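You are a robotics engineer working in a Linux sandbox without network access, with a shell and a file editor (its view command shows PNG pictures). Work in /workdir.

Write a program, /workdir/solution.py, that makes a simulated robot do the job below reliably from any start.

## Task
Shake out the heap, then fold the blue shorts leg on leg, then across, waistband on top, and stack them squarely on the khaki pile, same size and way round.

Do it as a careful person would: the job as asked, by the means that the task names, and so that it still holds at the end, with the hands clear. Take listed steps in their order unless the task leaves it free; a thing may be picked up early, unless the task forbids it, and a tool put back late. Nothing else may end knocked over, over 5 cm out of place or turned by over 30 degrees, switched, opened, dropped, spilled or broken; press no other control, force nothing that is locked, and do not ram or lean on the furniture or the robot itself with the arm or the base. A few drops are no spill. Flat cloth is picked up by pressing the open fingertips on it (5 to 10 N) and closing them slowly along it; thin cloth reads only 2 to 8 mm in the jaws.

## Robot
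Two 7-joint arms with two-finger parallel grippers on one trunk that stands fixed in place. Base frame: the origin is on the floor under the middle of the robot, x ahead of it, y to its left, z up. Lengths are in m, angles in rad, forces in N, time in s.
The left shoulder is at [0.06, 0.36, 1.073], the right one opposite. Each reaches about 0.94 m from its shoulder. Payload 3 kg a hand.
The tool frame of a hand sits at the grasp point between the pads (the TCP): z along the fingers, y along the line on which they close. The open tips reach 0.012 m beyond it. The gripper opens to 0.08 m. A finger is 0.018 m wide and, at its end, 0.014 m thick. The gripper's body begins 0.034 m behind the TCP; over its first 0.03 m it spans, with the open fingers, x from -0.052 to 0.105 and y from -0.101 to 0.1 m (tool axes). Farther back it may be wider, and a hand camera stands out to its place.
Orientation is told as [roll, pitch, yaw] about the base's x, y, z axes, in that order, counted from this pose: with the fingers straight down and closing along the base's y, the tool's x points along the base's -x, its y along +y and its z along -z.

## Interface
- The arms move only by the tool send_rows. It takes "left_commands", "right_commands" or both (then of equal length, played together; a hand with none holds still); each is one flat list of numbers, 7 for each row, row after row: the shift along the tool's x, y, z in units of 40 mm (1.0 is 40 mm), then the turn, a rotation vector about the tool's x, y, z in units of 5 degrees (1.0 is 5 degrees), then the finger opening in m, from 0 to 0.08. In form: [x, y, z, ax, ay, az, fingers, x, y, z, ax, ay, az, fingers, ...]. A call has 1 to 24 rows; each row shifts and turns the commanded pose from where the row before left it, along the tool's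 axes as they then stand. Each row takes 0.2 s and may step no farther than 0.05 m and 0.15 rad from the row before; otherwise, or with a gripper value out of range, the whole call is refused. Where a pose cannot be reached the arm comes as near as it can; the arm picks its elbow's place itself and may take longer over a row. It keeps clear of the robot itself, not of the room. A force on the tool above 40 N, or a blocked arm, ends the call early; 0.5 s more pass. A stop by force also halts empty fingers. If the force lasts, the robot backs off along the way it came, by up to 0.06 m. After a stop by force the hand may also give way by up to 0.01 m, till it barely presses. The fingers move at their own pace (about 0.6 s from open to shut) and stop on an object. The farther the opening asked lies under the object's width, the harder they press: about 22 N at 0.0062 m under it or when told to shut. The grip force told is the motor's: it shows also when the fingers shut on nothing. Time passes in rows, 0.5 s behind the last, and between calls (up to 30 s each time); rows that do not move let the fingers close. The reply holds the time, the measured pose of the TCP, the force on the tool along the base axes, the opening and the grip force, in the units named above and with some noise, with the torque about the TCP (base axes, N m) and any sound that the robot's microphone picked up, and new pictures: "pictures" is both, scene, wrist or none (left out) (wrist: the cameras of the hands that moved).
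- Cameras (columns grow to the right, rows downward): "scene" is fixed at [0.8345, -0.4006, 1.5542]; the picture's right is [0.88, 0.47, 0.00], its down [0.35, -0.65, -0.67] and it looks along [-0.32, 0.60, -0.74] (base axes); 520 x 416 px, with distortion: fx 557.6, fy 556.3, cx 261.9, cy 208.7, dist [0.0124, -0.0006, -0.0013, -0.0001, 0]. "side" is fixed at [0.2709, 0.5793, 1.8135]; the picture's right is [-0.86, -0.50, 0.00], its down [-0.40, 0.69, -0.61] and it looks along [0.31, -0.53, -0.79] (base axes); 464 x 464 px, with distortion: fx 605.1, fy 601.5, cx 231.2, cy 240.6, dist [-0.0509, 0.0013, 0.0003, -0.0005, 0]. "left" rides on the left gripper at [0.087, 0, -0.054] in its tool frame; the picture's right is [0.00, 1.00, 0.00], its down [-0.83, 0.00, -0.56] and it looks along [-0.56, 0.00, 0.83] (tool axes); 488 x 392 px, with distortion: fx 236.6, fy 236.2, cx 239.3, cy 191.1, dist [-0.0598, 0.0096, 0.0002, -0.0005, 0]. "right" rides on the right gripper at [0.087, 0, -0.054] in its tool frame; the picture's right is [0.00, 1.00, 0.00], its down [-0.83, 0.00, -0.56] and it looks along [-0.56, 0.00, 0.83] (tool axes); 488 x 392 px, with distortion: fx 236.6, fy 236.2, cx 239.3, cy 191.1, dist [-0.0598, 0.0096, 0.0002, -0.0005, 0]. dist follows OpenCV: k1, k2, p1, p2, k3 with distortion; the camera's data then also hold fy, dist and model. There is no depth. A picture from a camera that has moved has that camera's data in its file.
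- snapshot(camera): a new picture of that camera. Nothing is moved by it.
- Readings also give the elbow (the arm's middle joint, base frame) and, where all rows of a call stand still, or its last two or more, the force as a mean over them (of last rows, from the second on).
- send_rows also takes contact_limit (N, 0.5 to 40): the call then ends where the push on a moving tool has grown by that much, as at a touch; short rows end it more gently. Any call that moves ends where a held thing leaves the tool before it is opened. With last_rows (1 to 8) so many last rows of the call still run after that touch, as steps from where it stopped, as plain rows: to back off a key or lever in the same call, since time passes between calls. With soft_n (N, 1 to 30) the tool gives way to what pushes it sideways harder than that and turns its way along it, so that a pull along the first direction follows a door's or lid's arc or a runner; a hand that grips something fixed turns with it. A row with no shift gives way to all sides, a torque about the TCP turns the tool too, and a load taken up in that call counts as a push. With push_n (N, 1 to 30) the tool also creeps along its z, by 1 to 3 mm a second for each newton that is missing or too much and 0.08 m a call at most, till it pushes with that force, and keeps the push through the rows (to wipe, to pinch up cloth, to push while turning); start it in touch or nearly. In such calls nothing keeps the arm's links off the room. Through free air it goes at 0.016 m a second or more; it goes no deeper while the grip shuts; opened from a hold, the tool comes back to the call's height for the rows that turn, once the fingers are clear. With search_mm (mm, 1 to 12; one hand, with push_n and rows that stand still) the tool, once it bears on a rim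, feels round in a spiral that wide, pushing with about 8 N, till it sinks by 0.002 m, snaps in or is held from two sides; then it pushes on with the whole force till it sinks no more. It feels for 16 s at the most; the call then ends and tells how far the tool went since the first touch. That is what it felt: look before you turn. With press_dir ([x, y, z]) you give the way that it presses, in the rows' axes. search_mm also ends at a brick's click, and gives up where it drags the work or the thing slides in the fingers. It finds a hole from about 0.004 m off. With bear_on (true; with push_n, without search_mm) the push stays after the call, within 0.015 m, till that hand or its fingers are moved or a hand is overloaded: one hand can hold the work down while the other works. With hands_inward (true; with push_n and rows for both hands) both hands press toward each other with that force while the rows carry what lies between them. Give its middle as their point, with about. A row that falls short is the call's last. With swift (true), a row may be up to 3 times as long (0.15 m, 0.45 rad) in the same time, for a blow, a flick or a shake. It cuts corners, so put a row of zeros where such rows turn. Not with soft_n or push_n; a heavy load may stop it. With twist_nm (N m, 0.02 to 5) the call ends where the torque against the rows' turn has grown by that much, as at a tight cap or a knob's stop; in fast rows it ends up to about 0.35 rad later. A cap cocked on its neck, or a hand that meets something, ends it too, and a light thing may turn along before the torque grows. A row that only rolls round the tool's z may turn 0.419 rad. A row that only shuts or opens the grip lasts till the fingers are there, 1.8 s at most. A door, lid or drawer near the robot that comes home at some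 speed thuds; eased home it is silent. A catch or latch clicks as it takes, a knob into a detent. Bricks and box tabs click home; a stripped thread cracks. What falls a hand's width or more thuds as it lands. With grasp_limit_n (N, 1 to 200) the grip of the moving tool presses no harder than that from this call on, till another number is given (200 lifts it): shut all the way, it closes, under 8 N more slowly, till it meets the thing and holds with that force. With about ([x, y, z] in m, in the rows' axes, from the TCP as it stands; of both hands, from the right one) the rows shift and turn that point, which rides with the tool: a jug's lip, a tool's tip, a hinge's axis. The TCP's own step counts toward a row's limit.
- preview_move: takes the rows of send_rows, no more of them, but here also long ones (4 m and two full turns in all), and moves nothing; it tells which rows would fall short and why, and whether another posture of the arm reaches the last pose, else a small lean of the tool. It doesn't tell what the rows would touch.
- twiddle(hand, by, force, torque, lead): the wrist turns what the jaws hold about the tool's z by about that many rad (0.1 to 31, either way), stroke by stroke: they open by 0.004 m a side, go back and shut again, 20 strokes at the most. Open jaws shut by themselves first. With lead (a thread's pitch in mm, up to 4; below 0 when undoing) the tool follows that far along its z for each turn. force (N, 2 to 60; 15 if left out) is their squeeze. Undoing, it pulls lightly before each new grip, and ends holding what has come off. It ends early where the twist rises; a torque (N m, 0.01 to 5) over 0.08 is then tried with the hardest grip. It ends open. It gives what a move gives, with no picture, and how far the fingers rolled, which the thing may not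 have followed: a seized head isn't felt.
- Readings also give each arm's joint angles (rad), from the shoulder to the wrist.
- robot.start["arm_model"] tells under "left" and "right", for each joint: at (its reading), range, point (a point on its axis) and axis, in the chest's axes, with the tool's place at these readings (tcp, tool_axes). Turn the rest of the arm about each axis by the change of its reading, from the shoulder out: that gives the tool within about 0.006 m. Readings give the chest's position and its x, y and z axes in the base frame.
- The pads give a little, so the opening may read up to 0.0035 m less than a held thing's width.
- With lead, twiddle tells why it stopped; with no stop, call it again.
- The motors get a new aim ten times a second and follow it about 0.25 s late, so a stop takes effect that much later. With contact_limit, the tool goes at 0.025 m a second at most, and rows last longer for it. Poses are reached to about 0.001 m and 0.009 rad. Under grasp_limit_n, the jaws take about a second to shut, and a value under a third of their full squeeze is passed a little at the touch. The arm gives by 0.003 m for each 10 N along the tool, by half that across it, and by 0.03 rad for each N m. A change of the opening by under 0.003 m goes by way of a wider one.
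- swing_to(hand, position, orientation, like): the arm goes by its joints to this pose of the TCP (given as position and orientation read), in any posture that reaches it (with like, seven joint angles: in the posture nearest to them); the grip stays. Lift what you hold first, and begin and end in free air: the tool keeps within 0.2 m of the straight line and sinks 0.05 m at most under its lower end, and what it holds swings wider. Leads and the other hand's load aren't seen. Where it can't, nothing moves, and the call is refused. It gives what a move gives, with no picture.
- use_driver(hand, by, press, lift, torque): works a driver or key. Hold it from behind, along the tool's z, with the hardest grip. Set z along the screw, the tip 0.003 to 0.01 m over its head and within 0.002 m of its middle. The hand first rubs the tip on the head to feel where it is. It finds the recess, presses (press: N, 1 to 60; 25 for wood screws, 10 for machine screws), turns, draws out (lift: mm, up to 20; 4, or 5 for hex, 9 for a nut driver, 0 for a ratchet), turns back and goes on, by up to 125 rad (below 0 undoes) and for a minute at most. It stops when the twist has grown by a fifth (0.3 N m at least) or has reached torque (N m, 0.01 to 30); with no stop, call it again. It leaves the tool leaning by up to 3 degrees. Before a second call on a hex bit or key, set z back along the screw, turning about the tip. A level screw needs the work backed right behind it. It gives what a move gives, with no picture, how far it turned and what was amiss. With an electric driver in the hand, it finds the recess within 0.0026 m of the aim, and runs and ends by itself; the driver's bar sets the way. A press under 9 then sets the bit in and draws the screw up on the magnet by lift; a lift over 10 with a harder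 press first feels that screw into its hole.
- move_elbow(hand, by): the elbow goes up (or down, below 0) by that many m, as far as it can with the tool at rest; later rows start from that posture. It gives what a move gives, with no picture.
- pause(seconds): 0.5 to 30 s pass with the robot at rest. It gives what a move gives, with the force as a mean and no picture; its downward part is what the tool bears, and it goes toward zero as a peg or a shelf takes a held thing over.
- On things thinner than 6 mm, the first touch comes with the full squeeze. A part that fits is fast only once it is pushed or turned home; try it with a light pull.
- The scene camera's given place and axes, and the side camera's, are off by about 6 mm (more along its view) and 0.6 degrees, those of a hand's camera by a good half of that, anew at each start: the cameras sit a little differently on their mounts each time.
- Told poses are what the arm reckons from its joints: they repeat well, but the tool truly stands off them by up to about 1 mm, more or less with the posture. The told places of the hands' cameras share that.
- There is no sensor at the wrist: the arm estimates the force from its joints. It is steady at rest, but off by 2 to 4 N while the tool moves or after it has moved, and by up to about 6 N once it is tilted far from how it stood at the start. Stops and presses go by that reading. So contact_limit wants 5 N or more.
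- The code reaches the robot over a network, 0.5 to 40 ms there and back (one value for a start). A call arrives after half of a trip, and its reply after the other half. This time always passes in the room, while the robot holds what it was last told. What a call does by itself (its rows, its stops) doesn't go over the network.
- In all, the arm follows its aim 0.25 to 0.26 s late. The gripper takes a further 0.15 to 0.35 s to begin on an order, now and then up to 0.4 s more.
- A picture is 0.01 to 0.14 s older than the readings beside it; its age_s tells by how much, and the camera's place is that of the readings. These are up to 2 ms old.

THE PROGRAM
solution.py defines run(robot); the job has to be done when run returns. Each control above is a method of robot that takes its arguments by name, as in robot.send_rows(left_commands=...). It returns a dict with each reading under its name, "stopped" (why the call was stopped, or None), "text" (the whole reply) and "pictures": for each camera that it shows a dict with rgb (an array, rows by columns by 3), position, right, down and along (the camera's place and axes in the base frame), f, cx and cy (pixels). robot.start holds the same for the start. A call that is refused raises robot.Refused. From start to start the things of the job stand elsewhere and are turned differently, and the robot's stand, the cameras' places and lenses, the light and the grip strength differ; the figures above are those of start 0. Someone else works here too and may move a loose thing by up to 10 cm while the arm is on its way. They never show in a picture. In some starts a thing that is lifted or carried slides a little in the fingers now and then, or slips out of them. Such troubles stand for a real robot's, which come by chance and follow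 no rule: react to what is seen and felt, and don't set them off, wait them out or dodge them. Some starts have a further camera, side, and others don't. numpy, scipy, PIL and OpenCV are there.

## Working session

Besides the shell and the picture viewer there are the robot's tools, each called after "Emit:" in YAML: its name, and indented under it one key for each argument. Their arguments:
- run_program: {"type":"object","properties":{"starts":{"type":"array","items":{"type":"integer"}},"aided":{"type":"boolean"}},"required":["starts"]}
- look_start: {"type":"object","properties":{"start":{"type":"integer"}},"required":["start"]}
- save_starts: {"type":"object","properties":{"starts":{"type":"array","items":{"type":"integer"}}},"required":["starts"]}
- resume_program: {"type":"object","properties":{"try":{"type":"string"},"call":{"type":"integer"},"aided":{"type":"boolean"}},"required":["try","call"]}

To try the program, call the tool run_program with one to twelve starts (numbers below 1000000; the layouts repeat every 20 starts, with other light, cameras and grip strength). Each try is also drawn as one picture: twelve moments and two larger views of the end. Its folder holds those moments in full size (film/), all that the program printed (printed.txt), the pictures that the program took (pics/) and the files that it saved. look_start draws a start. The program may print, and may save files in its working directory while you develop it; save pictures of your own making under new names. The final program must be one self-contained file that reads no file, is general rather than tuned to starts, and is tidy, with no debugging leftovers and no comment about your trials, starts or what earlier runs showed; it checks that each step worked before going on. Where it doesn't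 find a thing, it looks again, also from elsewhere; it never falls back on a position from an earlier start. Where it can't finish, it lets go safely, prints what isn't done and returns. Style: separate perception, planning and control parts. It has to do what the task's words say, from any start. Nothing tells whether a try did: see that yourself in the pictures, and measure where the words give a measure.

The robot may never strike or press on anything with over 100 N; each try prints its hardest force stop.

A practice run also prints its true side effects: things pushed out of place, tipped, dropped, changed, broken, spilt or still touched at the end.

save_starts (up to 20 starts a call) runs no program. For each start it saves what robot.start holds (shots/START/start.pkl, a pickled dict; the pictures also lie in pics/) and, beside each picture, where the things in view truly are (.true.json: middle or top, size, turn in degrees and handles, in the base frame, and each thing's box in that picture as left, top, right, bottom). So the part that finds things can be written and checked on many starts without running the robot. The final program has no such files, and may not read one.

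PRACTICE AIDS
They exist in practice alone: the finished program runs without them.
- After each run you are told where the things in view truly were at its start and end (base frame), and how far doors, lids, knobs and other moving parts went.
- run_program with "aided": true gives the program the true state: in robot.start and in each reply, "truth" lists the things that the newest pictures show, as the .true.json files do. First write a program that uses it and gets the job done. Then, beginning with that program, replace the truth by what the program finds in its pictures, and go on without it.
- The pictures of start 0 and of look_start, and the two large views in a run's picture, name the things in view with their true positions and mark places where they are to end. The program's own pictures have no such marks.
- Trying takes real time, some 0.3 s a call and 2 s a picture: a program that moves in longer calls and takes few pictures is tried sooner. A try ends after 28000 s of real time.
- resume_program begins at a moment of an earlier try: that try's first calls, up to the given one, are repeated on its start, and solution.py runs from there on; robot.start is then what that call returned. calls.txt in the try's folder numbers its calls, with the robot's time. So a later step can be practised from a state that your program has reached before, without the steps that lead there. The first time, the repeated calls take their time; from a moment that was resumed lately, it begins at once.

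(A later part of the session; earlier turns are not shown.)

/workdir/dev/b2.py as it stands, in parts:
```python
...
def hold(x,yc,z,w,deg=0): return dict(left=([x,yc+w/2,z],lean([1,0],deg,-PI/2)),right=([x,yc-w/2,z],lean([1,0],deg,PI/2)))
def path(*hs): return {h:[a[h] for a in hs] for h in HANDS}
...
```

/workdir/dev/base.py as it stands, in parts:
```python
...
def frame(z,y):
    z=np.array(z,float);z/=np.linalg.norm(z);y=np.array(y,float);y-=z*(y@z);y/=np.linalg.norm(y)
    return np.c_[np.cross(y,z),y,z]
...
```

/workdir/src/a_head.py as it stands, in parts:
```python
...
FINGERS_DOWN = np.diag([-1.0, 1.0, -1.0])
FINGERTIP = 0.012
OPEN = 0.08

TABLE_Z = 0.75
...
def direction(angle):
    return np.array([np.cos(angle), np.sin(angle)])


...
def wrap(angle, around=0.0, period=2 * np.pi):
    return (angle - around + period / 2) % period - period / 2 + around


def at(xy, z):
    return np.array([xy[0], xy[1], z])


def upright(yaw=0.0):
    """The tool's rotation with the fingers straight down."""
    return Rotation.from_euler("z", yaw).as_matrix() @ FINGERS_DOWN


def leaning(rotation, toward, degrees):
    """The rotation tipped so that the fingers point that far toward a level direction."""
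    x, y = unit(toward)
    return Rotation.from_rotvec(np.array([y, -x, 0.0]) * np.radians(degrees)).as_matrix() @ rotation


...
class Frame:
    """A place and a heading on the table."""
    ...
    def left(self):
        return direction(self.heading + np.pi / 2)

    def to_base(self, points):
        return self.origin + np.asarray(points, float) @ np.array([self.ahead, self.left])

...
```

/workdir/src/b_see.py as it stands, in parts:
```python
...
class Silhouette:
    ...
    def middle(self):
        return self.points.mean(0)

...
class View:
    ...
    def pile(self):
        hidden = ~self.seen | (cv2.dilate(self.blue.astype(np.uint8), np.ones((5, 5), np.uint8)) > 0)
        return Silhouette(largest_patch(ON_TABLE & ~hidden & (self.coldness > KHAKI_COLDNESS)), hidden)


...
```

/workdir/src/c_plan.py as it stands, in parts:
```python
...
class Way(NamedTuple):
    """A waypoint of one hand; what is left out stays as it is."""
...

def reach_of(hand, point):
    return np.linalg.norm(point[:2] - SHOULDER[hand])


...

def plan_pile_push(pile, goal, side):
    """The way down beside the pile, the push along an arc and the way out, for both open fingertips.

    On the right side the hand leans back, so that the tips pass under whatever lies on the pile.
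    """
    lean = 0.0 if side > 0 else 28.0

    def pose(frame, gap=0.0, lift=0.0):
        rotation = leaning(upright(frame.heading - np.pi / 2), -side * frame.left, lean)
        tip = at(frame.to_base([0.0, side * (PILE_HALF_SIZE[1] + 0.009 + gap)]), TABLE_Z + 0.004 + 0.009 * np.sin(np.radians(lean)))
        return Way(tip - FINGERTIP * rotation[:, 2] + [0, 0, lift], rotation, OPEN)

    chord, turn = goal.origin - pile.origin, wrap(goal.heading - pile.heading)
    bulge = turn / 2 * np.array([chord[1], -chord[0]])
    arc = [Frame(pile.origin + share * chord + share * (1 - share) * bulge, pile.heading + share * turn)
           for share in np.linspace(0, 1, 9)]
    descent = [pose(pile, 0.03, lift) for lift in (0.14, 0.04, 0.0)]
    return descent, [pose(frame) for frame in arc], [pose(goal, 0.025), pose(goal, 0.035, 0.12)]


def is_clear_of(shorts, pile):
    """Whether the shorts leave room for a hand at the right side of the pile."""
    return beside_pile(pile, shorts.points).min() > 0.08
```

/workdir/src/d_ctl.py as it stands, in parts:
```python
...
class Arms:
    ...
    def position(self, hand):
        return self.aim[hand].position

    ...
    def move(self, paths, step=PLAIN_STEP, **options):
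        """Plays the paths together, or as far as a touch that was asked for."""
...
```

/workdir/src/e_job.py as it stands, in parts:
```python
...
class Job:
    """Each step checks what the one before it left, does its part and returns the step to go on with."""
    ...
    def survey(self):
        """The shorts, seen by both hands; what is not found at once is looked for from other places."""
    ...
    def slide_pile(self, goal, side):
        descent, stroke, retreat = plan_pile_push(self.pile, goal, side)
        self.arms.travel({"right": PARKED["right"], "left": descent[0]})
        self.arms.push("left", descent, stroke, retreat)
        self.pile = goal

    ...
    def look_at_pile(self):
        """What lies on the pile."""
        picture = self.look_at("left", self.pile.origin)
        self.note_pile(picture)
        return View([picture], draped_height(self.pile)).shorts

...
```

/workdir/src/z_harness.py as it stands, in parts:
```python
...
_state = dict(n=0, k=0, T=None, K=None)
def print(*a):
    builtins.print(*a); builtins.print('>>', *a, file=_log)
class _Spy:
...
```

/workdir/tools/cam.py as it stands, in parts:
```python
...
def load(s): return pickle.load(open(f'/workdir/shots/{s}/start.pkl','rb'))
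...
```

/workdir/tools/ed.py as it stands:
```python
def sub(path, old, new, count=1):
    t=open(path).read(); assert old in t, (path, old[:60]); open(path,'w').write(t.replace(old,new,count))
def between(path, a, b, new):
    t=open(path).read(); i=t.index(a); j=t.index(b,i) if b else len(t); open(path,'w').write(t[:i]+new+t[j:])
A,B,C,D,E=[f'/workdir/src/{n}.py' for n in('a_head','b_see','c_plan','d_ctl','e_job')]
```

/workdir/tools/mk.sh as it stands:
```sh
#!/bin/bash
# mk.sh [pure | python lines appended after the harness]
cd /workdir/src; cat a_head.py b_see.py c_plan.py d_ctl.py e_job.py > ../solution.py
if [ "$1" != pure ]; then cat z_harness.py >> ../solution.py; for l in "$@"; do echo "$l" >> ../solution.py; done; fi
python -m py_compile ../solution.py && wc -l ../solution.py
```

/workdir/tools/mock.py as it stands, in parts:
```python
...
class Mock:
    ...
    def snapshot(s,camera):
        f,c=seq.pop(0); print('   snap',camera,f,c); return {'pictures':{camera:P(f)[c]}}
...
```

```bash
cd /workdir; cat src/e_job.py src/z_harness.py; ls runs | tail -30; cat runs/020_start33/calls.txt | tail -50; cat runs/020_start33/log.txt
```

```text
# ======================================================================================
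# The job
# ======================================================================================

TIME_LIMIT = 1500.0
MOST_STEPS = 120
HEM_TAIL = 0.42
LONGEST_TAIL = 0.48
EDGE_TOLERANCE = 0.022
SURVEY = {"left": Way(np.array([0.44, 0.33, 1.17]), leaning(upright(), -X_AXIS, 8), OPEN),
          "right": Way(np.array([0.44, -0.02, 1.17]), leaning(upright(), -X_AXIS, 8), OPEN)}
PARKED = {"left": Way(np.array([0.42, 0.52, 1.10]), upright(), OPEN),
          "right": Way(np.array([0.42, -0.25, 1.10]), upright(), OPEN)}
LOOKOUTS = [("left", (0.58, 0.58)), ("left", (0.60, 0.80)), ("right", (0.58, -0.12)), ("left", (0.68, 0.25))]


class Stage(IntEnum):
    """The state that the last step has set out to bring the shorts into."""
    HEAP, LAID, FLAT, HALF, PACK, STACKED = range(6)


class Lost(Exception):
    """A thing is not to be seen from anywhere."""


class Job:
    """Each step checks what the one before it left, does its part and returns the step to go on with."""

    def __init__(self, robot):
        self.arms = Arms(robot)
        self.pile = None
        self.stage = Stage.HEAP
        self.misses = 0
        self.pile_home = None
        self.lays = []

    def run(self):
        step = self.assess
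        for _ in range(MOST_STEPS):
            try:
                step = step()
            except Setback as setback:
                print(f"Setback: {setback}.")
                step = self.recover()
            except Lost as lost:
                print(f"Giving up: {lost}.")
                break
            if step is None:
                return True
            if self.arms.reading["clock"] > TIME_LIMIT and self.stage < Stage.PACK:
                break
        return False

    def assess(self):
        """Takes the shorts on from the state that they are seen to be in."""
        shorts = self.survey()
        if self.stage >= Stage.HALF and (half := find_half(shorts)):
            return self.fold_across(shorts, half) if lay_reach(self.pile) < FULL_REACH else self.fetch_pile()
        if self.pile_home:
            return self.return_pile() if is_clear_of(shorts, self.pile) else self.move_aside(shorts)
        if self.stage >= Stage.FLAT and shorts.area > SPREAD_AREA:
            return self.assess_spread(shorts)
        if self.stage >= Stage.LAID and len(self.lays) < 6:
            if shorts.area > 0.11 and (ends := find_waistband(shorts, np.pi)):
                return self.spread_by_waistband(shorts, ends)
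            if self.lays[-1:] == ["tips"] and (corners := find_diagonal(shorts)):
                return self.spread_by_hems(shorts, corners)
        return self.pick_up(shorts)

    def assess_spread(self, shorts):
        """Folds spread shorts or lays them anew; a slight pleat that outlasts several shakes is let pass."""
        tries = self.lays.count("waistband")
        flat = find_flat(shorts, leeway=1.0 if tries < 2 else 1.5)
        if flat and is_in_reach(flat):
            return self.fold_legs(shorts, flat)
        if is_tucked(shorts) and tries < 4:
            return self.spread_by_hems(shorts, [shorts.tip(direction(side * np.radians(135))) for side in (1, -1)])
        if tries < 4 and (ends := find_waistband(shorts, 0.0)):
            return self.spread_by_waistband(shorts, ends)
        return self.pick_up(shorts)

    # Looking

    def note_pile(self, picture):
        self.pile = find_pile(View([picture], PILE_TOP), self.pile) or self.pile

    def look_at(self, hand, place):
        pose = Way(np.array([place[0] - 0.04, place[1], 1.12]), leaning(upright(), -X_AXIS, 12), OPEN)
        self.arms.travel({OTHER[hand]: PARKED[OTHER[hand]], hand: pose})
        return self.arms.pictures([hand])[0]

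    def survey(self):
        """The shorts, seen by both hands; what is not found at once is looked for from other places."""
        self.arms.travel(SURVEY)
        pictures = self.arms.pictures(HANDS)
        self.note_pile(pictures[0])
        shorts = View(pictures).shorts
        for hand, place in LOOKOUTS:
            if shorts.area and self.pile:
                break
            pictures.append(self.look_at(hand, place))
            self.note_pile(pictures[-1])
            shorts = View(pictures).shorts
        if not shorts.area or not self.pile:
            raise Lost(f"the {'khaki pile is' if shorts.area else 'blue shorts are'} not to be seen")
        return shorts

    def look_at_tail(self, holder):
        """The trailing shorts, and how far out their tip lies from under the hand that holds them."""
        shorts = View(self.arms.pictures([OTHER[holder]])).shorts
        if not shorts.area:
            raise Setback("the hanging shorts are not in view")
        return shorts, abs(shorts.tip(-SIDE[holder] * Y_AXIS)[1] - self.arms.position(holder)[1])

    # Shaking out

    def take_hold(self, shorts, corner=None):
        hand, pinch = plan_first_pinch(shorts, self.pile, self.misses % 3, corner)
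        self.stage = Stage.HEAP
        self.arms.travel({OTHER[hand]: PARKED[OTHER[hand]], hand: Way(above(hand, pinch.position, 0.14), pinch.rotation)})
        self.arms.pinch({hand: pinch})

    def pick_up(self, shorts):
        """Shorts that were laid down by two tips have a corner nearest to the robot, which is the best hold."""
        corner = shorts.tip(-X_AXIS) if self.stage == Stage.LAID and len(self.lays) < 6 else None
        if corner is None:
            self.lays = []
        self.take_hold(shorts, corner)
        return self.shake_out(by_corner=corner is not None)

    def shake_out(self, by_corner=False):
        """Hands the shorts over by their lowest tip until they hang by two far corners, and lays them down."""
        holder, = self.arms.holding
        self.stage = Stage.HEAP
        for handover in range(4):
            picker = OTHER[holder]
            shorts, tail = self.hang(holder, shake=handover == 0 and not by_corner)
            self.arms.pinch({picker: plan_tail_pinch(picker, shorts, self.pile)})
            if by_corner or handover == 3 or (tail > HEM_TAIL and self.arms.position(holder)[2] > LOW_HANG + 0.05):
                break
            self.hand_over(holder, picker)
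            holder = picker
        self.misses = 0
        return self.lay_by_tips("tips")

    def hang(self, holder, shake):
        """Lets the shorts hang from one hand, trails them on the table and looks at them with the other."""
        picker = OTHER[holder]
        lift, jolts, trail = plan_hang(holder, shake)
        here = self.arms.position(holder)
        rise = Way(at([np.clip(here[0], 0.42, 0.58), here[1]], max(here[2], 1.0)))
        self.arms.move({holder: [rise] + lift, picker: [PARKED[picker]]}, 0.09)
        if jolts:
            self.arms.move({holder: jolts}, 0.14)
        lookout = Way(np.array([0.42, WORK_Y + SIDE[picker] * 0.23, 1.05]))
        self.arms.move({holder: trail, picker: [Way(), lookout]}, 0.07)
        shorts, tail = self.look_at_tail(holder)
        if tail > LONGEST_TAIL:
            here = self.arms.position(holder)
            self.arms.move({holder: [Way(at(here, max(HIGH_HANG, here[2] + 0.05)))]})
            shorts, tail = self.look_at_tail(holder)
        return shorts, tail

    def hand_over(self, holder, picker):
        """The hands come nearer to each other while one rises, so that the cloth is never pulled taut."""
        self.arms.move({picker: [Way(self.arms.position(picker) + [0, 0, 0.2])],
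                        holder: [Way(at(self.arms.position(holder)[:2] - SIDE[holder] * 0.03 * Y_AXIS, 1.0))]}, 0.08)
        self.arms.holding.discard(holder)
        self.arms.move({holder: [Way(opening=OPEN), Way(), Way(self.arms.position(holder) + [0, 0, 0.08])]})

    def spread_by_hems(self, shorts, corners):
        pinches = {hand: plan_tip_pinch(hand, shorts, corner, self.pile, 3 * LAYER) for hand, corner in zip(HANDS, corners)}
        if None in pinches.values():
            return self.pick_up(shorts)
        self.arms.pinch(pinches)
        return self.lay_by_tips("hems")

    def lay_by_tips(self, kind):
        span = min(self.arms.span(), HEM_SPAN)
        self.arms.move(in_step(spread_pose(0.42, WORK_Y + 0.03, 1.27, span - 0.02)), 0.08)
        self.stage = Stage.LAID
        return self.shake_and_lay(kind, HEM_LAY, WORK_Y + 0.03, span)

    def spread_by_waistband(self, shorts, ends):
        self.stage = Stage.FLAT
        self.arms.pinch(plan_waist_pinches(shorts, ends, self.pile))
        span = min(self.arms.span(), WAIST_SPAN - 0.04)
        self.arms.move({hand: [Way(above(hand, self.arms.position(hand), 0.12))] for hand in HANDS}, 0.08)
        self.arms.move(in_step(spread_pose(0.42, WORK_Y, 1.27, span)), 0.08)
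        self.arms.move(in_step(spread_pose(0.42, WORK_Y, 1.27, WAIST_SPAN)), contact_limit=5)
        return self.shake_and_lay("waistband", WAIST_LAY, WORK_Y + 0.005, max(span, self.arms.span() - 0.008))

    def shake_and_lay(self, kind, profile, y, span):
        self.arms.move(plan_shake(y, 1.27, span), 0.14)
        self.arms.move(plan_spread_lay(profile, y, span))
        self.arms.let_go({hand: 0.012 * X_AXIS for hand in HANDS})
        self.lays.append(kind)
        return self.assess

    # Folding

    def fold_legs(self, shorts, flat):
        self.stage = Stage.HALF
        pinches, goals = plan_leg_fold(shorts, flat, self.pile)
        self.arms.travel({"left": Way(at(pinches["left"].position, 0.98) - [0.04, 0, 0], upright()),
                          "right": Way(np.array([0.37, 0.20, 0.98]), upright(2.2))})
        self.arms.pinch(pinches)
        self.arms.move({hand: plan_arc(self.arms.aim[hand], goals[hand]) for hand in HANDS}, 0.08)
        self.arms.let_go({"left": -0.025 * flat.left, "right": -0.02 * (flat.left + flat.ahead)}, 0.035)
        return self.assess

    def fold_across(self, shorts, half):
        self.pinch_fold(plan_cross_pinches(shorts, half, self.pile))
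        self.lays = []
        return self.lay_pack(half.heading, FOLD_HOLD)

    def pinch_fold(self, pinches):
        self.arms.travel({hand: Way(at(pinch.position, 1.0) + [-0.03, SIDE[hand] * 0.04, 0], pinch.rotation)
                          for hand, pinch in pinches.items()})
        self.arms.pinch(pinches, push=9)

    # Stacking

    def fetch_pile(self):
        self.pile_home = self.pile_home or self.pile
        self.slide_pile(plan_stacking_place(self.pile), side=1)
        return self.assess

    def slide_pile(self, goal, side):
        descent, stroke, retreat = plan_pile_push(self.pile, goal, side)
        self.arms.travel({"right": PARKED["right"], "left": descent[0]})
        self.arms.push("left", descent, stroke, retreat)
        self.pile = goal

    def lay_pack(self, heading, hold):
        span = self.arms.span()
        self.arms.move(plan_cross_lift(Frame(self.arms.position("right")[:2], heading), span))
        self.stage = Stage.PACK
        carry, lay = plan_cross_lay(span, self.pile, hold)
        self.arms.move(carry)
        self.arms.move(lay, 0.04)
        self.arms.let_go({hand: -0.012 * self.pile.ahead for hand in HANDS})
        self.lays.append("pack")
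        return self.check_stack

    def look_at_pile(self):
        """What lies on the pile."""
        picture = self.look_at("left", self.pile.origin)
        self.note_pile(picture)
        return View([picture], draped_height(self.pile)).shorts

    def check_stack(self):
        """Lays a pack again that is in good shape but does not lie squarely on the pile."""
        shorts = self.look_at_pile()
        pack = find_pack(shorts)
        if pack is None:
            return self.start_over("The pack is out of shape.")
        errors = edge_errors(shorts, self.pile)
        print("Far, left, near and right edge beyond the pile's, in mm:", np.round(errors * 1000))
        if np.abs(errors).max() < EDGE_TOLERANCE:
            self.stage = Stage.STACKED
            return self.return_pile
        if len(self.lays) > 2 or np.abs(errors[:2] + errors[2:]).max() > 2 * EDGE_TOLERANCE:
            return self.start_over("The pack does not match the pile.")
        if lay_reach(self.pile) > FULL_REACH:
            return self.start_over("The pile has left the right arm's reach.")
        self.pinch_fold(plan_fold_pinches(shorts, pack, self.pile))
        return self.lay_pack(pack.heading, pack.to_own(self.arms.position("left")[:2]))

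    def return_pile(self):
        """Slides the pile back to where it stood."""
        for _ in range(3):
            if not self.pile_home or self.pile.to_own(self.pile_home.origin)[1] < 0.012:
                break
            self.slide_pile(self.pile_home, side=-1)
            shorts = self.look_at_pile()
            if self.stage == Stage.STACKED:
                self.pile = find_pack(shorts) or self.pile
        self.pile_home = None
        return None if self.stage == Stage.STACKED else self.assess

    def move_aside(self, shorts):
        """Takes spoilt shorts away from the pile."""
        self.take_hold(shorts)
        self.put_down()
        return self.assess

    # Setbacks

    def start_over(self, reason):
        print(reason)
        self.stage = Stage.HALF
        return self.assess

    def recover(self):
        """Frees the hands, but for one that has the shorts in the air, and tells the step to go on with."""
        arms = self.arms
        self.misses += 1
        aloft = [hand for hand in HANDS if hand in arms.holding and arms.position(hand)[2] > TABLE_Z + 0.1]
        with suppress(Setback):
            arms.let_go({hand: np.zeros(2) for hand in HANDS if hand not in aloft[:1] and arms.aim[hand].opening < OPEN})
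        if arms.holding and self.misses % 3 and not self.pile_home:
            return self.shake_out
        self.put_down()
        return {Stage.PACK: self.check_stack, Stage.STACKED: self.return_pile}.get(self.stage, self.assess)

    def put_down(self):
        """Lays whatever is still held on the right side of the table."""
        for hand in tuple(self.arms.holding):
            here = self.arms.position(hand)
            places = [(np.clip(here[0], 0.45, 0.6), here[1], 1.25), (0.62, 0.02, 1.3), (0.62, 0.02, 1.1), (0.5, 0.02, 0.86)]
            self.stage = Stage.HEAP
            with suppress(Setback):
                self.arms.travel({OTHER[hand]: PARKED[OTHER[hand]]})
                self.arms.move({hand: [Way(np.array(place), outward(hand, place, 25)) for place in places]})
            self.arms.let_go({hand: np.zeros(2)})

    def finish(self):
        self.put_down()
        with suppress(Setback):
            self.return_pile()
        with suppress(Setback):
            self.arms.travel(PARKED)


def run(robot):
    job = Job(robot)
    done = job.run()
    job.finish()
    print("Done: the shorts lie folded on the khaki pile." if done else
          "Not done: the shorts do not lie neatly folded on the khaki pile.")


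# ---- development harness ----
import time, pickle, builtins
_log = open('log.txt', 'a', buffering=1)
_state = dict(n=0, k=0, T=None, K=None)
def print(*a):
    builtins.print(*a); builtins.print('>>', *a, file=_log)
class _Spy:
    def __init__(s, r):
        s._r = r; s.start = r.start; s.Refused = r.Refused; s._note(r.start)
    def _note(s, o):
        for t in o.get('truth', []):
            if 'blue' in t['name']:
                if t != _state['T']: builtins.print('   T', t['own_corners'], 'neck', t['neck'], 'open', t['lies_open'], 'top', t['top_z'], file=_log)
                _state['T'] = t
            elif 'khaki' in t['name'] and t['centre'][2] > 0.766: _state['K'] = t
    def __getattr__(s, name):
        def f(**kw):
            t = time.time(); _state['n'] += 1
            L = getattr(s._r, name)(**kw)
            if name != 'snapshot':
                nr = len(kw.get('left_commands', kw.get('right_commands', []))) // 7
                builtins.print(f"#{_state['n']} {name[:4]} {nr}r real {time.time()-t:.0f} t {L['clock']} L{L['left_position']} g{L['left_finger_gap']} F{L['left_wrist_force']} R{L['right_position']} g{L['right_finger_gap']} F{L['right_wrist_force']}", file=_log)
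                builtins.print('   q', L['left_joint angles'], L['right_joint angles'], file=_log)
                for l in L['text'].split('\n'):
                    if not l.startswith(('left', 'right', 'chest', 'clock', 'taken', 'stops so')): builtins.print('    |', l[:300], file=_log)
            s._note(L)
            return L
        return f
_pictures = Arms.pictures
def _pics(self, hands):
    out = _pictures(self, hands); _state['k'] += 1
    pickle.dump(dict(pics=dict(zip(hands, out)), truth=_state['T'], khaki=_state['K'], call=_state['n']), open(f"k{_state['k']:02d}_{_state['step']}.pkl", 'wb'))
    builtins.print('KEEP', _state['k'], _state['step'], 'after call', _state['n'], file=_log)
    return out
Arms.pictures = _pics
def _wrap(name):
    f = getattr(Job, name)
    def g(self, *a, **k):
        _state['step'] = name.replace('_', '') + (self.stage.name if name == 'assess' else ''); builtins.print('STEP', name, 'after call', _state['n'], 't', self.arms.reading['clock'], file=_log)
        if name != 'assess': builtins.print('step', name, round(self.arms.reading['clock']))
        if _STOP(name, self): raise Lost('dev stop')
        return f(self, *a, **k)
    g.__name__ = name; setattr(Job, name, g)
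for _n in ('assess', 'pick_up', 'shake_out', 'spread_by_hems', 'spread_by_waistband', 'fold_legs', 'fold_across', 'fetch_pile', 'check_stack', 'return_pile', 'move_aside'): _wrap(_n)
_jrun = Job.run
def _jr(self):
    if self.arms.reading['clock'] > 1 and _RESUME: _RESUME(self)
    return _jrun(self)
Job.run = _jr
_RESUME = None
_run = run
def run(robot):
    _run(_Spy(robot))
_STOP = lambda name, job: False
011_start10
012_start10
013_start10
014_start10
015_start10
016_start10
017_start20
017_start21
017_start22
017_start23
017_start24
017_start25
017_start26
017_start27
017_start28
017_start29
018_start30
018_start31
018_start32
018_start33
018_start34
018_start35
018_start36
018_start37
018_start38
018_start39
018_start40
018_start41
019_start33
020_start33
44 114.8 s send_rows
45 115.9 s send_rows
46 119.9 s swing_to
47 122.6 s send_rows
48 122.6 s snapshot
49 122.6 s snapshot
50 126.0 s send_rows
51 129.1 s send_rows
52 131.2 s send_rows
53 136.9 s send_rows
54 139.3 s send_rows
55 140.2 s send_rows
56 145.6 s swing_to
57 148.0 s send_rows
58 149.1 s send_rows
59 149.1 s snapshot
60 149.1 s snapshot
61 151.8 s send_rows
62 152.9 s send_rows
63 155.0 s send_rows
64 159.1 s send_rows
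65 160.4 s send_rows
66 162.9 s send_rows
67 162.9 s snapshot
68 162.9 s snapshot
69 165.2 s send_rows
70 166.9 s send_rows
71 171.8 s send_rows
72 174.1 s send_rows
73 177.1 s send_rows
74 180.7 s send_rows
75 183.1 s send_rows
76 185.7 s send_rows
77 185.7 s snapshot
78 187.9 s send_rows
79 189.0 s send_rows
80 191.2 s send_rows
81 193.4 s send_rows
82 194.5 s send_rows
83 195.8 s send_rows
84 197.9 s send_rows
85 200.8 s send_rows
86 202.6 s send_rows
87 203.7 s send_rows
88 205.8 s send_rows
89 210.1 s send_rows
90 211.4 s send_rows
91 214.1 s send_rows
92 214.1 s snapshot
93 216.1 s send_rows
   T [[0.339, -0.166, 0.757], [0.372, -0.134, 0.77], [0.791, -0.041, 0.78], [0.799, -0.042, 0.77]] neck [0.804, 0.136, 0.76] open 0.47 top 0.791
STEP assess after call 0 t 148.0
#1 send 3r real 1 t 149.1 L[0.4413, 0.3295, 1.1701] g0.08 F[-1.3, -1.9, 0.2] R[0.4403, -0.0213, 1.1699] g0.08 F[-0.8, -2.9, 0.2]
   q [0.325, -0.473, -0.206, 2.257, -0.07, 1.496, 0.159] [0.251, -0.108, 0.422, 1.908, 0.127, 1.443, 0.646]
KEEP 1 assessHALF after call 3
STEP fetch_pile after call 3 t 149.1
#4 send 7r real 4 t 151.8 L[0.5251, 0.7791, 0.9042] g0.08 F[-1.3, -1.5, -1.6] R[0.4195, -0.25, 1.1001] g0.08 F[-0.3, 0.3, 1.2]
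   q [-0.216, 0.511, -0.559, 1.899, 0.353, 0.843, -2.44] [0.127, -0.562, 0.15, 2.534, 0.086, 1.169, 0.227]
#5 send 3r real 2 t 152.9 L[0.5251, 0.7782, 0.8045] g0.08 F[0.8, -1.8, 0.3] R[0.4192, -0.2508, 1.1004] g0.08 F[0.0, -2.2, -1.2]
   q [-0.304, 0.693, -0.443, 1.885, 0.452, 0.674, -2.499] [0.127, -0.56, 0.15, 2.534, 0.084, 1.171, 0.229]
#6 send 1r real 3 t 155.0 L[0.5245, 0.7784, 0.7649] g0.08 F[-1.2, -2.3, -1.1] R[0.4194, -0.2504, 1.1004] g0.08 F[-0.5, -2.3, 1.0]
   q [-0.323, 0.777, -0.414, 1.861, 0.504, 0.62, -2.532] [0.127, -0.56, 0.15, 2.534, 0.084, 1.171, 0.229]
#7 send 18r real 11 t 159.1 L[0.5708, 0.5807, 0.7649] g0.0798 F[0.0, 1.3, -0.9] R[0.4194, -0.2504, 1.1004] g0.08 F[0.3, -0.2, -0.1]
   q [-0.031, 0.618, -0.337, 2.138, 0.452, 0.456, -2.534] [0.127, -0.56, 0.15, 2.534, 0.084, 1.171, 0.229]
#8 send 4r real 2 t 160.4 L[0.5797, 0.6148, 0.8848] g0.08 F[-0.7, -2.5, -1.0] R[0.4196, -0.2503, 1.1003] g0.08 F[-2.0, -1.7, 0.6]
   q [-0.012, 0.394, -0.45, 2.105, 0.265, 0.7, -2.45] [0.127, -0.56, 0.15, 2.534, 0.084, 1.171, 0.229]
STEP assess after call 8 t 160.4
#9 send 9r real 4 t 162.9 L[0.4408, 0.3297, 1.1707] g0.08 F[-0.3, -3.3, 1.0] R[0.4396, -0.021, 1.1701] g0.08 F[-0.9, -2.3, -0.2]
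   q [0.283, -0.471, -0.171, 2.257, -0.058, 1.497, 0.147] [0.25, -0.108, 0.424, 1.906, 0.129, 1.447, 0.648]
KEEP 2 assessHALF after call 11
STEP fold_across after call 11 t 162.9
#12 send 7r real 4 t 165.2 L[0.5061, 0.1398, 1.001] g0.08 F[-1.2, -1.7, -0.8] R[0.5097, -0.1405, 1.001] g0.08 F[-0.9, -1.9, -0.4]
   q [0.637, -0.075, -0.201, 2.361, 0.108, 0.82, -1.185] [0.255, -0.082, 0.154, 2.381, 0.278, 0.785, -1.374]
#13 send 6r real 10 t 166.9 L[0.5347, 0.0997, 0.7693] g0.076 F[-0.7, -1.4, 0.7] R[0.5398, -0.1006, 0.7694] g0.076 F[-1.5, -0.7, 1.2]
   q [0.602, 0.541, -0.08, 2.231, 0.408, 0.351, -1.396] [0.29, 0.55, 0.19, 2.246, 0.253, 0.288, -1.384]
   T [[0.339, -0.165, 0.758], [0.372, -0.133, 0.77], [0.791, -0.041, 0.78], [0.799, -0.043, 0.77]] neck [0.804, 0.136, 0.76] open 0.47 top 0.791
#14 send 8r real 84 t 171.8 L[0.5394, 0.0989, 0.768] g0.008 F[0.1, -3.5, 9.9] R[0.5394, -0.0998, 0.7685] g0.0099 F[2.0, -2.0, 8.5]
   q [0.597, 0.552, -0.077, 2.22, 0.405, 0.34, -1.395] [0.286, 0.553, 0.195, 2.248, 0.257, 0.276, -1.381]
   T [[0.365, -0.167, 0.758], [0.396, -0.13, 0.77], [0.766, -0.047, 0.78], [0.774, -0.049, 0.77]] neck [0.783, 0.132, 0.762] open 0.42 top 0.794
#15 send 8r real 41 t 174.1 L[0.5613, 0.0999, 1.0885] g0.0066 F[0.3, -2.8, -3.2] R[0.5623, -0.0995, 1.088] g0.0094 F[0.4, -1.6, 0.4]
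   q [0.593, -0.077, -0.136, 2.185, 0.141, 0.794, -1.201] [0.243, -0.073, 0.206, 2.183, 0.194, 0.798, -1.285]
   T [[0.594, -0.155, 0.895], [0.519, -0.121, 0.924], [0.62, -0.045, 0.849], [0.607, -0.04, 0.847]] neck [0.633, 0.124, 0.842] open 0.11 top 1.106
#16 send 11r real 55 t 177.1 L[0.7076, 0.4941, 1.0782] g0.0064 F[-1.6, -3.2, -2.5] R[0.6646, 0.2996, 1.0804] g0.0093 F[-2.1, 1.3, -1.7]
   q [0.396, 0.176, -0.665, 2.042, 1.173, 0.579, -2.948] [0.901, 0.974, 0.012, 0.827, -0.972, 0.792, -0.098]
   T [[0.68, 0.242, 0.89], [0.627, 0.275, 0.92], [0.7, 0.338, 0.848], [0.684, 0.351, 0.84]] neck [0.738, 0.509, 0.828] open 0.08 top 1.093
#17 send 13r real 48 t 180.7 L[0.4604, 0.542, 0.8173] g0.0064 F[0.5, -2.7, -1.5] R[0.4184, 0.3459, 0.8165] g0.0093 F[-1.4, -0.3, -2.2]
   q [0.361, 0.325, -0.735, 2.541, 1.192, 0.499, -3.217] [1.068, 0.972, 0.098, 1.337, -0.935, 0.614, 0.379]
   T [[0.581, 0.249, 0.789], [0.551, 0.298, 0.783], [0.672, 0.355, 0.813], [0.661, 0.356, 0.804]] neck [0.711, 0.528, 0.796] open 0.29 top 0.833
#18 send 5r real 14 t 183.1 L[0.449, 0.5447, 0.9247] g0.08 F[-0.3, -1.8, 0.1] R[0.4073, 0.3484, 0.9252] g0.08 F[0.0, -0.5, -1.4]
   q [0.37, -0.187, -0.883, 2.681, 0.267, 0.492, -2.522] [1.047, 0.771, 0.161, 1.417, -0.855, 0.726, 0.279]
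   T [[0.581, 0.25, 0.789], [0.551, 0.298, 0.783], [0.673, 0.355, 0.813], [0.662, 0.356, 0.804]] neck [0.711, 0.529, 0.795] open 0.3 top 0.819
STEP check_stack after call 18 t 183.1
#19 send 9r real 3 t 185.7 L[0.5012, 0.4079, 1.1187] g0.08 F[-1.7, -0.9, 0.8] R[0.4185, -0.2518, 1.098] g0.08 F[0.9, -1.2, 0.2]
   q [-0.077, -0.211, -0.021, 2.145, -0.023, 1.426, -0.089] [0.51, -0.571, -0.194, 2.545, -0.11, 1.162, 0.382]
KEEP 3 checkstack after call 20
>> Far, left, near and right edge beyond the pile's, in mm: [ 10.   3.  -7. -15.]
STEP return_pile after call 20 t 185.7
#21 send 7r real 3 t 187.9 L[0.5002, 0.2082, 0.9074] g0.08 F[-1.7, -2.5, -1.7] R[0.4185, -0.252, 1.0981] g0.08 F[-2.2, -3.1, -0.4]
   q [0.218, 0.117, 0.246, 2.389, -0.648, 0.902, -0.827] [0.51, -0.571, -0.194, 2.543, -0.112, 1.162, 0.382]
#22 send 3r real 1 t 189.0 L[0.4994, 0.2083, 0.8082] g0.08 F[-0.5, -4.0, 0.5] R[0.4181, -0.252, 1.0982] g0.08 F[-0.2, -1.5, 0.3]
   q [0.241, 0.365, 0.19, 2.354, -0.846, 0.756, -0.62] [0.51, -0.571, -0.194, 2.545, -0.112, 1.162, 0.382]
#23 send 1r real 3 t 191.2 L[0.4988, 0.2086, 0.7674] g0.08 F[-0.1, -2.7, 0.4] R[0.4185, -0.252, 1.0981] g0.08 F[-0.7, -0.6, -0.4]
   q [0.262, 0.475, 0.155, 2.318, -0.923, 0.705, -0.541] [0.51, -0.571, -0.194, 2.543, -0.112, 1.162, 0.382]
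#24 send 18r real 16 t 193.4 L[0.5307, 0.2877, 0.7744] g0.08 F[-1.3, -2.8, 0.3] R[0.4186, -0.2518, 1.098] g0.08 F[-2.4, -0.1, -0.2]
   q [0.164, 0.457, 0.07, 2.323, -0.96, 0.649, -0.593] [0.51, -0.569, -0.194, 2.543, -0.112, 1.162, 0.382]
    | stopped in row 9 (left hand): the force on the tool passed its limit at 40 N (the readings are from after the stop); the commanded pose is now the measured one
   T [[0.604, 0.304, 0.79], [0.569, 0.349, 0.783], [0.685, 0.418, 0.813], [0.673, 0.419, 0.804]] neck [0.703, 0.596, 0.795] open 0.3 top 0.818
>> Setback: stopped in row 9 (left hand): the force on the tool passed its limit at 40 N (the readings are from after the stop); the commanded pose is now the measured one.
STEP return_pile after call 24 t 193.4
#25 send 3r real 12 t 194.5 L[0.5013, 0.2084, 0.9083] g0.08 F[-0.3, -2.7, 0.1] R[0.4186, -0.2518, 1.098] g0.08 F[-0.9, -0.8, -0.7]
   q [0.216, 0.113, 0.246, 2.391, -0.653, 0.897, -0.82] [0.51, -0.571, -0.192, 2.545, -0.112, 1.164, 0.382]
   T [[0.609, 0.308, 0.788], [0.571, 0.347, 0.783], [0.687, 0.423, 0.812], [0.678, 0.42, 0.8]] neck [0.704, 0.599, 0.793] open 0.3 top 0.819
#26 send 3r real 5 t 195.8 L[0.5011, 0.2074, 0.8082] g0.08 F[0.9, -3.1, 0.2] R[0.4187, -0.252, 1.098] g0.08 F[0.2, -0.9, -0.6]
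   q [0.239, 0.365, 0.192, 2.353, -0.852, 0.754, -0.611] [0.508, -0.571, -0.192, 2.545, -0.112, 1.162, 0.382]
#27 send 1r real 5 t 197.9 L[0.5004, 0.2072, 0.7691] g0.08 F[-0.9, -2.9, 0.6] R[0.4185, -0.252, 1.0981] g0.08 F[1.1, -0.1, -2.3]
   q [0.26, 0.471, 0.159, 2.318, -0.929, 0.707, -0.531] [0.51, -0.571, -0.192, 2.543, -0.112, 1.162, 0.382]
#28 send 18r real 16 t 200.8 L[0.5442, 0.3206, 0.7762] g0.0798 F[-0.1, -1.3, 0.5] R[0.4188, -0.252, 1.098] g0.08 F[1.3, -1.1, 0.6]
   q [0.12, 0.461, 0.04, 2.307, -0.963, 0.627, -0.604] [0.508, -0.571, -0.192, 2.543, -0.112, 1.162, 0.382]
    | stopped in row 12 (left hand): the force on the tool passed its limit at 40 N (the readings are from after the stop); the commanded pose is now the measured one
   T [[0.625, 0.347, 0.789], [0.583, 0.383, 0.783], [0.691, 0.47, 0.812], [0.682, 0.466, 0.8]] neck [0.689, 0.647, 0.793] open 0.3 top 0.819
>> Setback: stopped in row 12 (left hand): the force on the tool passed its limit at 40 N (the readings are from after the stop); the commanded pose is now the measured one.
STEP return_pile after call 28 t 200.8
#29 send 3r real 8 t 202.6 L[0.5013, 0.2076, 0.9093] g0.08 F[0.6, -3.5, 0.5] R[0.4185, -0.2517, 1.0981] g0.08 F[-1.5, -1.9, 2.0]
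   q [0.211, 0.115, 0.251, 2.386, -0.642, 0.902, -0.824] [0.508, -0.569, -0.192, 2.543, -0.112, 1.162, 0.382]
   T [[0.625, 0.347, 0.789], [0.583, 0.383, 0.783], [0.691, 0.47, 0.812], [0.682, 0.467, 0.8]] neck [0.689, 0.647, 0.793] open 0.3 top 0.819
#30 send 3r real 2 t 203.7 L[0.5014, 0.2078, 0.8093] g0.08 F[-0.5, -2.2, 1.3] R[0.4189, -0.2511, 1.0983] g0.08 F[1.7, -1.8, 0.9]
   q [0.236, 0.365, 0.195, 2.349, -0.841, 0.757, -0.616] [0.51, -0.569, -0.19, 2.543, -0.11, 1.162, 0.384]
#31 send 1r real 4 t 205.8 L[0.5008, 0.2079, 0.7695] g0.08 F[-0.7, -2.7, -0.6] R[0.4191, -0.2511, 1.0982] g0.08 F[-1.1, 0.1, -1.4]
   q [0.257, 0.471, 0.162, 2.314, -0.916, 0.709, -0.539] [0.51, -0.569, -0.192, 2.543, -0.11, 1.162, 0.384]
#32 send 18r real 13 t 210.1 L[0.5618, 0.4109, 0.7707] g0.08 F[1.8, -5.2, 1.0] R[0.4192, -0.2511, 1.0982] g0.08 F[1.9, -1.6, -0.4]
   q [0.0, 0.511, -0.019, 2.239, -0.888, 0.635, -0.703] [0.508, -0.569, -0.19, 2.543, -0.11, 1.162, 0.384]
   T [[0.642, 0.465, 0.789], [0.592, 0.489, 0.783], [0.676, 0.6, 0.812], [0.668, 0.594, 0.8]] neck [0.632, 0.771, 0.793] open 0.3 top 0.819
#33 send 4r real 4 t 211.4 L[0.5648, 0.3769, 0.889] g0.08 F[-0.1, -2.8, 0.7] R[0.4193, -0.251, 1.0981] g0.08 F[0.1, 0.7, -0.7]
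   q [0.009, 0.232, 0.077, 2.283, -0.682, 0.857, -0.874] [0.508, -0.569, -0.19, 2.543, -0.11, 1.164, 0.384]
#34 send 7r real 3 t 214.1 L[0.5069, 0.5827, 1.1204] g0.08 F[-0.8, -2.1, -0.4] R[0.4188, -0.2523, 1.0985] g0.08 F[0.7, -0.4, -0.3]
   q [-0.257, -0.059, -0.168, 1.976, -0.094, 1.424, -0.396] [0.506, -0.571, -0.192, 2.545, -0.112, 1.164, 0.38]
KEEP 4 returnpile after call 35
STEP return_pile after call 35 t 214.1
#36 send 3r real 2 t 216.1 L[0.4225, 0.5176, 1.101] g0.08 F[-0.9, -2.4, -1.1] R[0.4195, -0.2522, 1.0983] g0.08 F[0.3, -1.4, -0.8]
   q [-0.248, -0.494, -0.145, 2.48, -0.077, 1.159, -0.337] [0.506, -0.567, -0.192, 2.541, -0.11, 1.164, 0.38]
>> Done: the shorts lie folded on the khaki pile.
```

```bash
cd /workdir; python - <<'EOF'
import sys; sys.path.insert(0,'tools')
from ed import *
between(C,'def plan_pile_push','def is_clear_of','''def plan_pile_push(pile, goal, hold):
    """The way down beside the pile, the push along an arc and the way out, for both open fingertips."""
    def pose(frame, gap=0.0, lift=0.0):
        side = Frame(frame.to_base(hold.middle), frame.heading + hold.slant)
        inward = -np.sign(hold.middle[1]) * side.left
        rotation = leaning(upright(side.heading - np.pi / 2), inward, hold.lean)
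        height = TABLE_Z + hold.clear + FINGER_HALF_WIDTH * np.sin(np.radians(hold.lean))
        tip = at(side.origin - (FINGER_HALF_WIDTH + gap) * inward, height + lift)
        return Way(tip - FINGERTIP * rotation[:, 2], rotation, OPEN)

    chord, turn = goal.origin - pile.origin, wrap(goal.heading - pile.heading)
    bulge = turn / 2 * np.array([chord[1], -chord[0]])
    arc = [Frame(pile.origin + share * chord + share * (1 - share) * bulge, pile.heading + share * turn)
           for share in np.linspace(0, 1, 9)]
    descent = [pose(pile, 0.03, lift) for lift in (0.14, 0.04, 0.0)]
    return descent, [pose(frame) for frame in arc], [pose(goal, 0.025), pose(goal, 0.035, 0.12)]


''')
sub(C,'def reach_of(hand','''class PileSide(NamedTuple):
    """A straight side of the pile in its own frame, and how far a hand that pushes there leans back."""
    middle: tuple
    slant: float
    lean: float
    clear: float = 0.004


PILE_LEFT = PileSide((0.0, 0.158), 0.0, 0.0)
PILE_RIGHT = PileSide((-0.025, -0.141), np.radians(-8.4), 20.0)


def reach_of(hand''')
sub(A,'FINGERTIP = 0.012\n','FINGERTIP = 0.012\nFINGER_HALF_WIDTH = 0.009\n')
sub(E,'side=1)','PILE_LEFT)'); sub(E,'side=-1)','PILE_RIGHT)')
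EOF
cat > dev/push1.py <<'EOF'
def run(robot):
    r = _Spy(robot); job = Job(r); _state['step'] = 'x'
    _snap = r.snapshot
    def truth():
        job.look_at_pile()
        o = robot.snapshot(camera='left')
        return sorted([(round(t['centre'][2], 3), t['centre'][:2], t.get('turn', t.get('yaw_deg', [k for k in t]))) for t in o['truth'] if 'khaki' in t['name']])
    job.survey(); builtins.print('first', truth())
    V = [(28, 0.004), (20, 0.004), (20, 0.007), (12, 0.005)]
    k = int(abs(robot.start['left_position'][0]) * 1e4) % 4
    for lean, clear in V[k:] + V[:k]:
        home = job.pile
        for side, goal in ((PILE_RIGHT._replace(lean=lean, clear=clear), Frame(home.origin + 0.13 * direction(home.heading + 0.12 + np.pi / 2), home.heading + 0.24)), (PILE_LEFT, home)):
            try:
                job.slide_pile(goal, side); res = 'ok'
            except Setback as e:
                res = str(e)[:70]; job.pile = None
                with suppress(Setback): job.arms.move({'left': [Way(job.arms.position('left') + [0, -0.02 * np.sign(-side.middle[1]), 0.1])]})
                job.pile = goal
            t = truth()
            builtins.print('PUSH', side.lean, side.clear, res, 'goal', goal.origin.round(3), round(np.degrees(goal.heading), 1), 'seen', job.pile.origin.round(3), round(np.degrees(job.pile.heading), 1), t)
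EOF
tools/mk.sh "$(cat dev/push1.py)"; ls shots | head -30; python -c "
import json,glob
f=sorted(glob.glob('shots/*/pics/*left.true.json'))[0]; d=json.load(open(f)); print(d)"
```

```text
1257 ../solution.py
0
1
10
11
12
13
14
15
16
17
18
19
2
3
4
5
6
7
8
9
{'time_s': 0.0, 'things': [{'name': 'blue work shorts', 'centre': [0.557, 0.116, 0.781], 'corners': [[0.463, 0.227, 0.762], [0.507, -0.008, 0.755], [0.658, 0.059, 0.787], [0.669, 0.193, 0.751]], 'top_z': 0.858, 'own_corners': [[0.603, 0.096, 0.752], [0.589, 0.225, 0.751], [0.473, 0.234, 0.755], [0.458, 0.078, 0.752]], 'lies_open': 0.19, 'neck': [0.53, 0.191, 0.751], 'box': [93, 61, 251, 207]}]}
```

```bash
cd /workdir; python -c "
import json,glob
f=sorted(glob.glob('shots/0/pics/*scene.true.json'))[0]; d=json.load(open(f)); print(d)"; python - <<'EOF'
import pickle
d=pickle.load(open('/workdir/runs/020_start33/k04_returnpile.pkl','rb')); print(d['khaki'])
EOF
```

```text
{'time_s': 0.0, 'things': [{'name': 'blue work shorts', 'centre': [0.557, 0.116, 0.781], 'corners': [[0.463, 0.227, 0.762], [0.507, -0.008, 0.755], [0.658, 0.059, 0.787], [0.669, 0.193, 0.751]], 'top_z': 0.858, 'own_corners': [[0.603, 0.096, 0.752], [0.589, 0.225, 0.751], [0.473, 0.234, 0.755], [0.458, 0.078, 0.752]], 'lies_open': 0.19, 'neck': [0.53, 0.191, 0.751], 'box': [195, 201, 339, 310]}]}
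{'name': 'folded khaki shorts', 'centre': [0.534, 0.584, 0.774], 'size': [0.317, 0.278, 0.016], 'yaw': -75.0, 'tilt': 0, 'foot_top_z': [0.766, 0.782]}
```

```bash
cd /workdir; sed -i "s/t.get('turn', t.get('yaw_deg', \[k for k in t\]))/round(t['yaw'] + 90, 1)/" dev/push1.py; tools/mk.sh "$(cat dev/push1.py)"
```

```text
1257 ../solution.py
```

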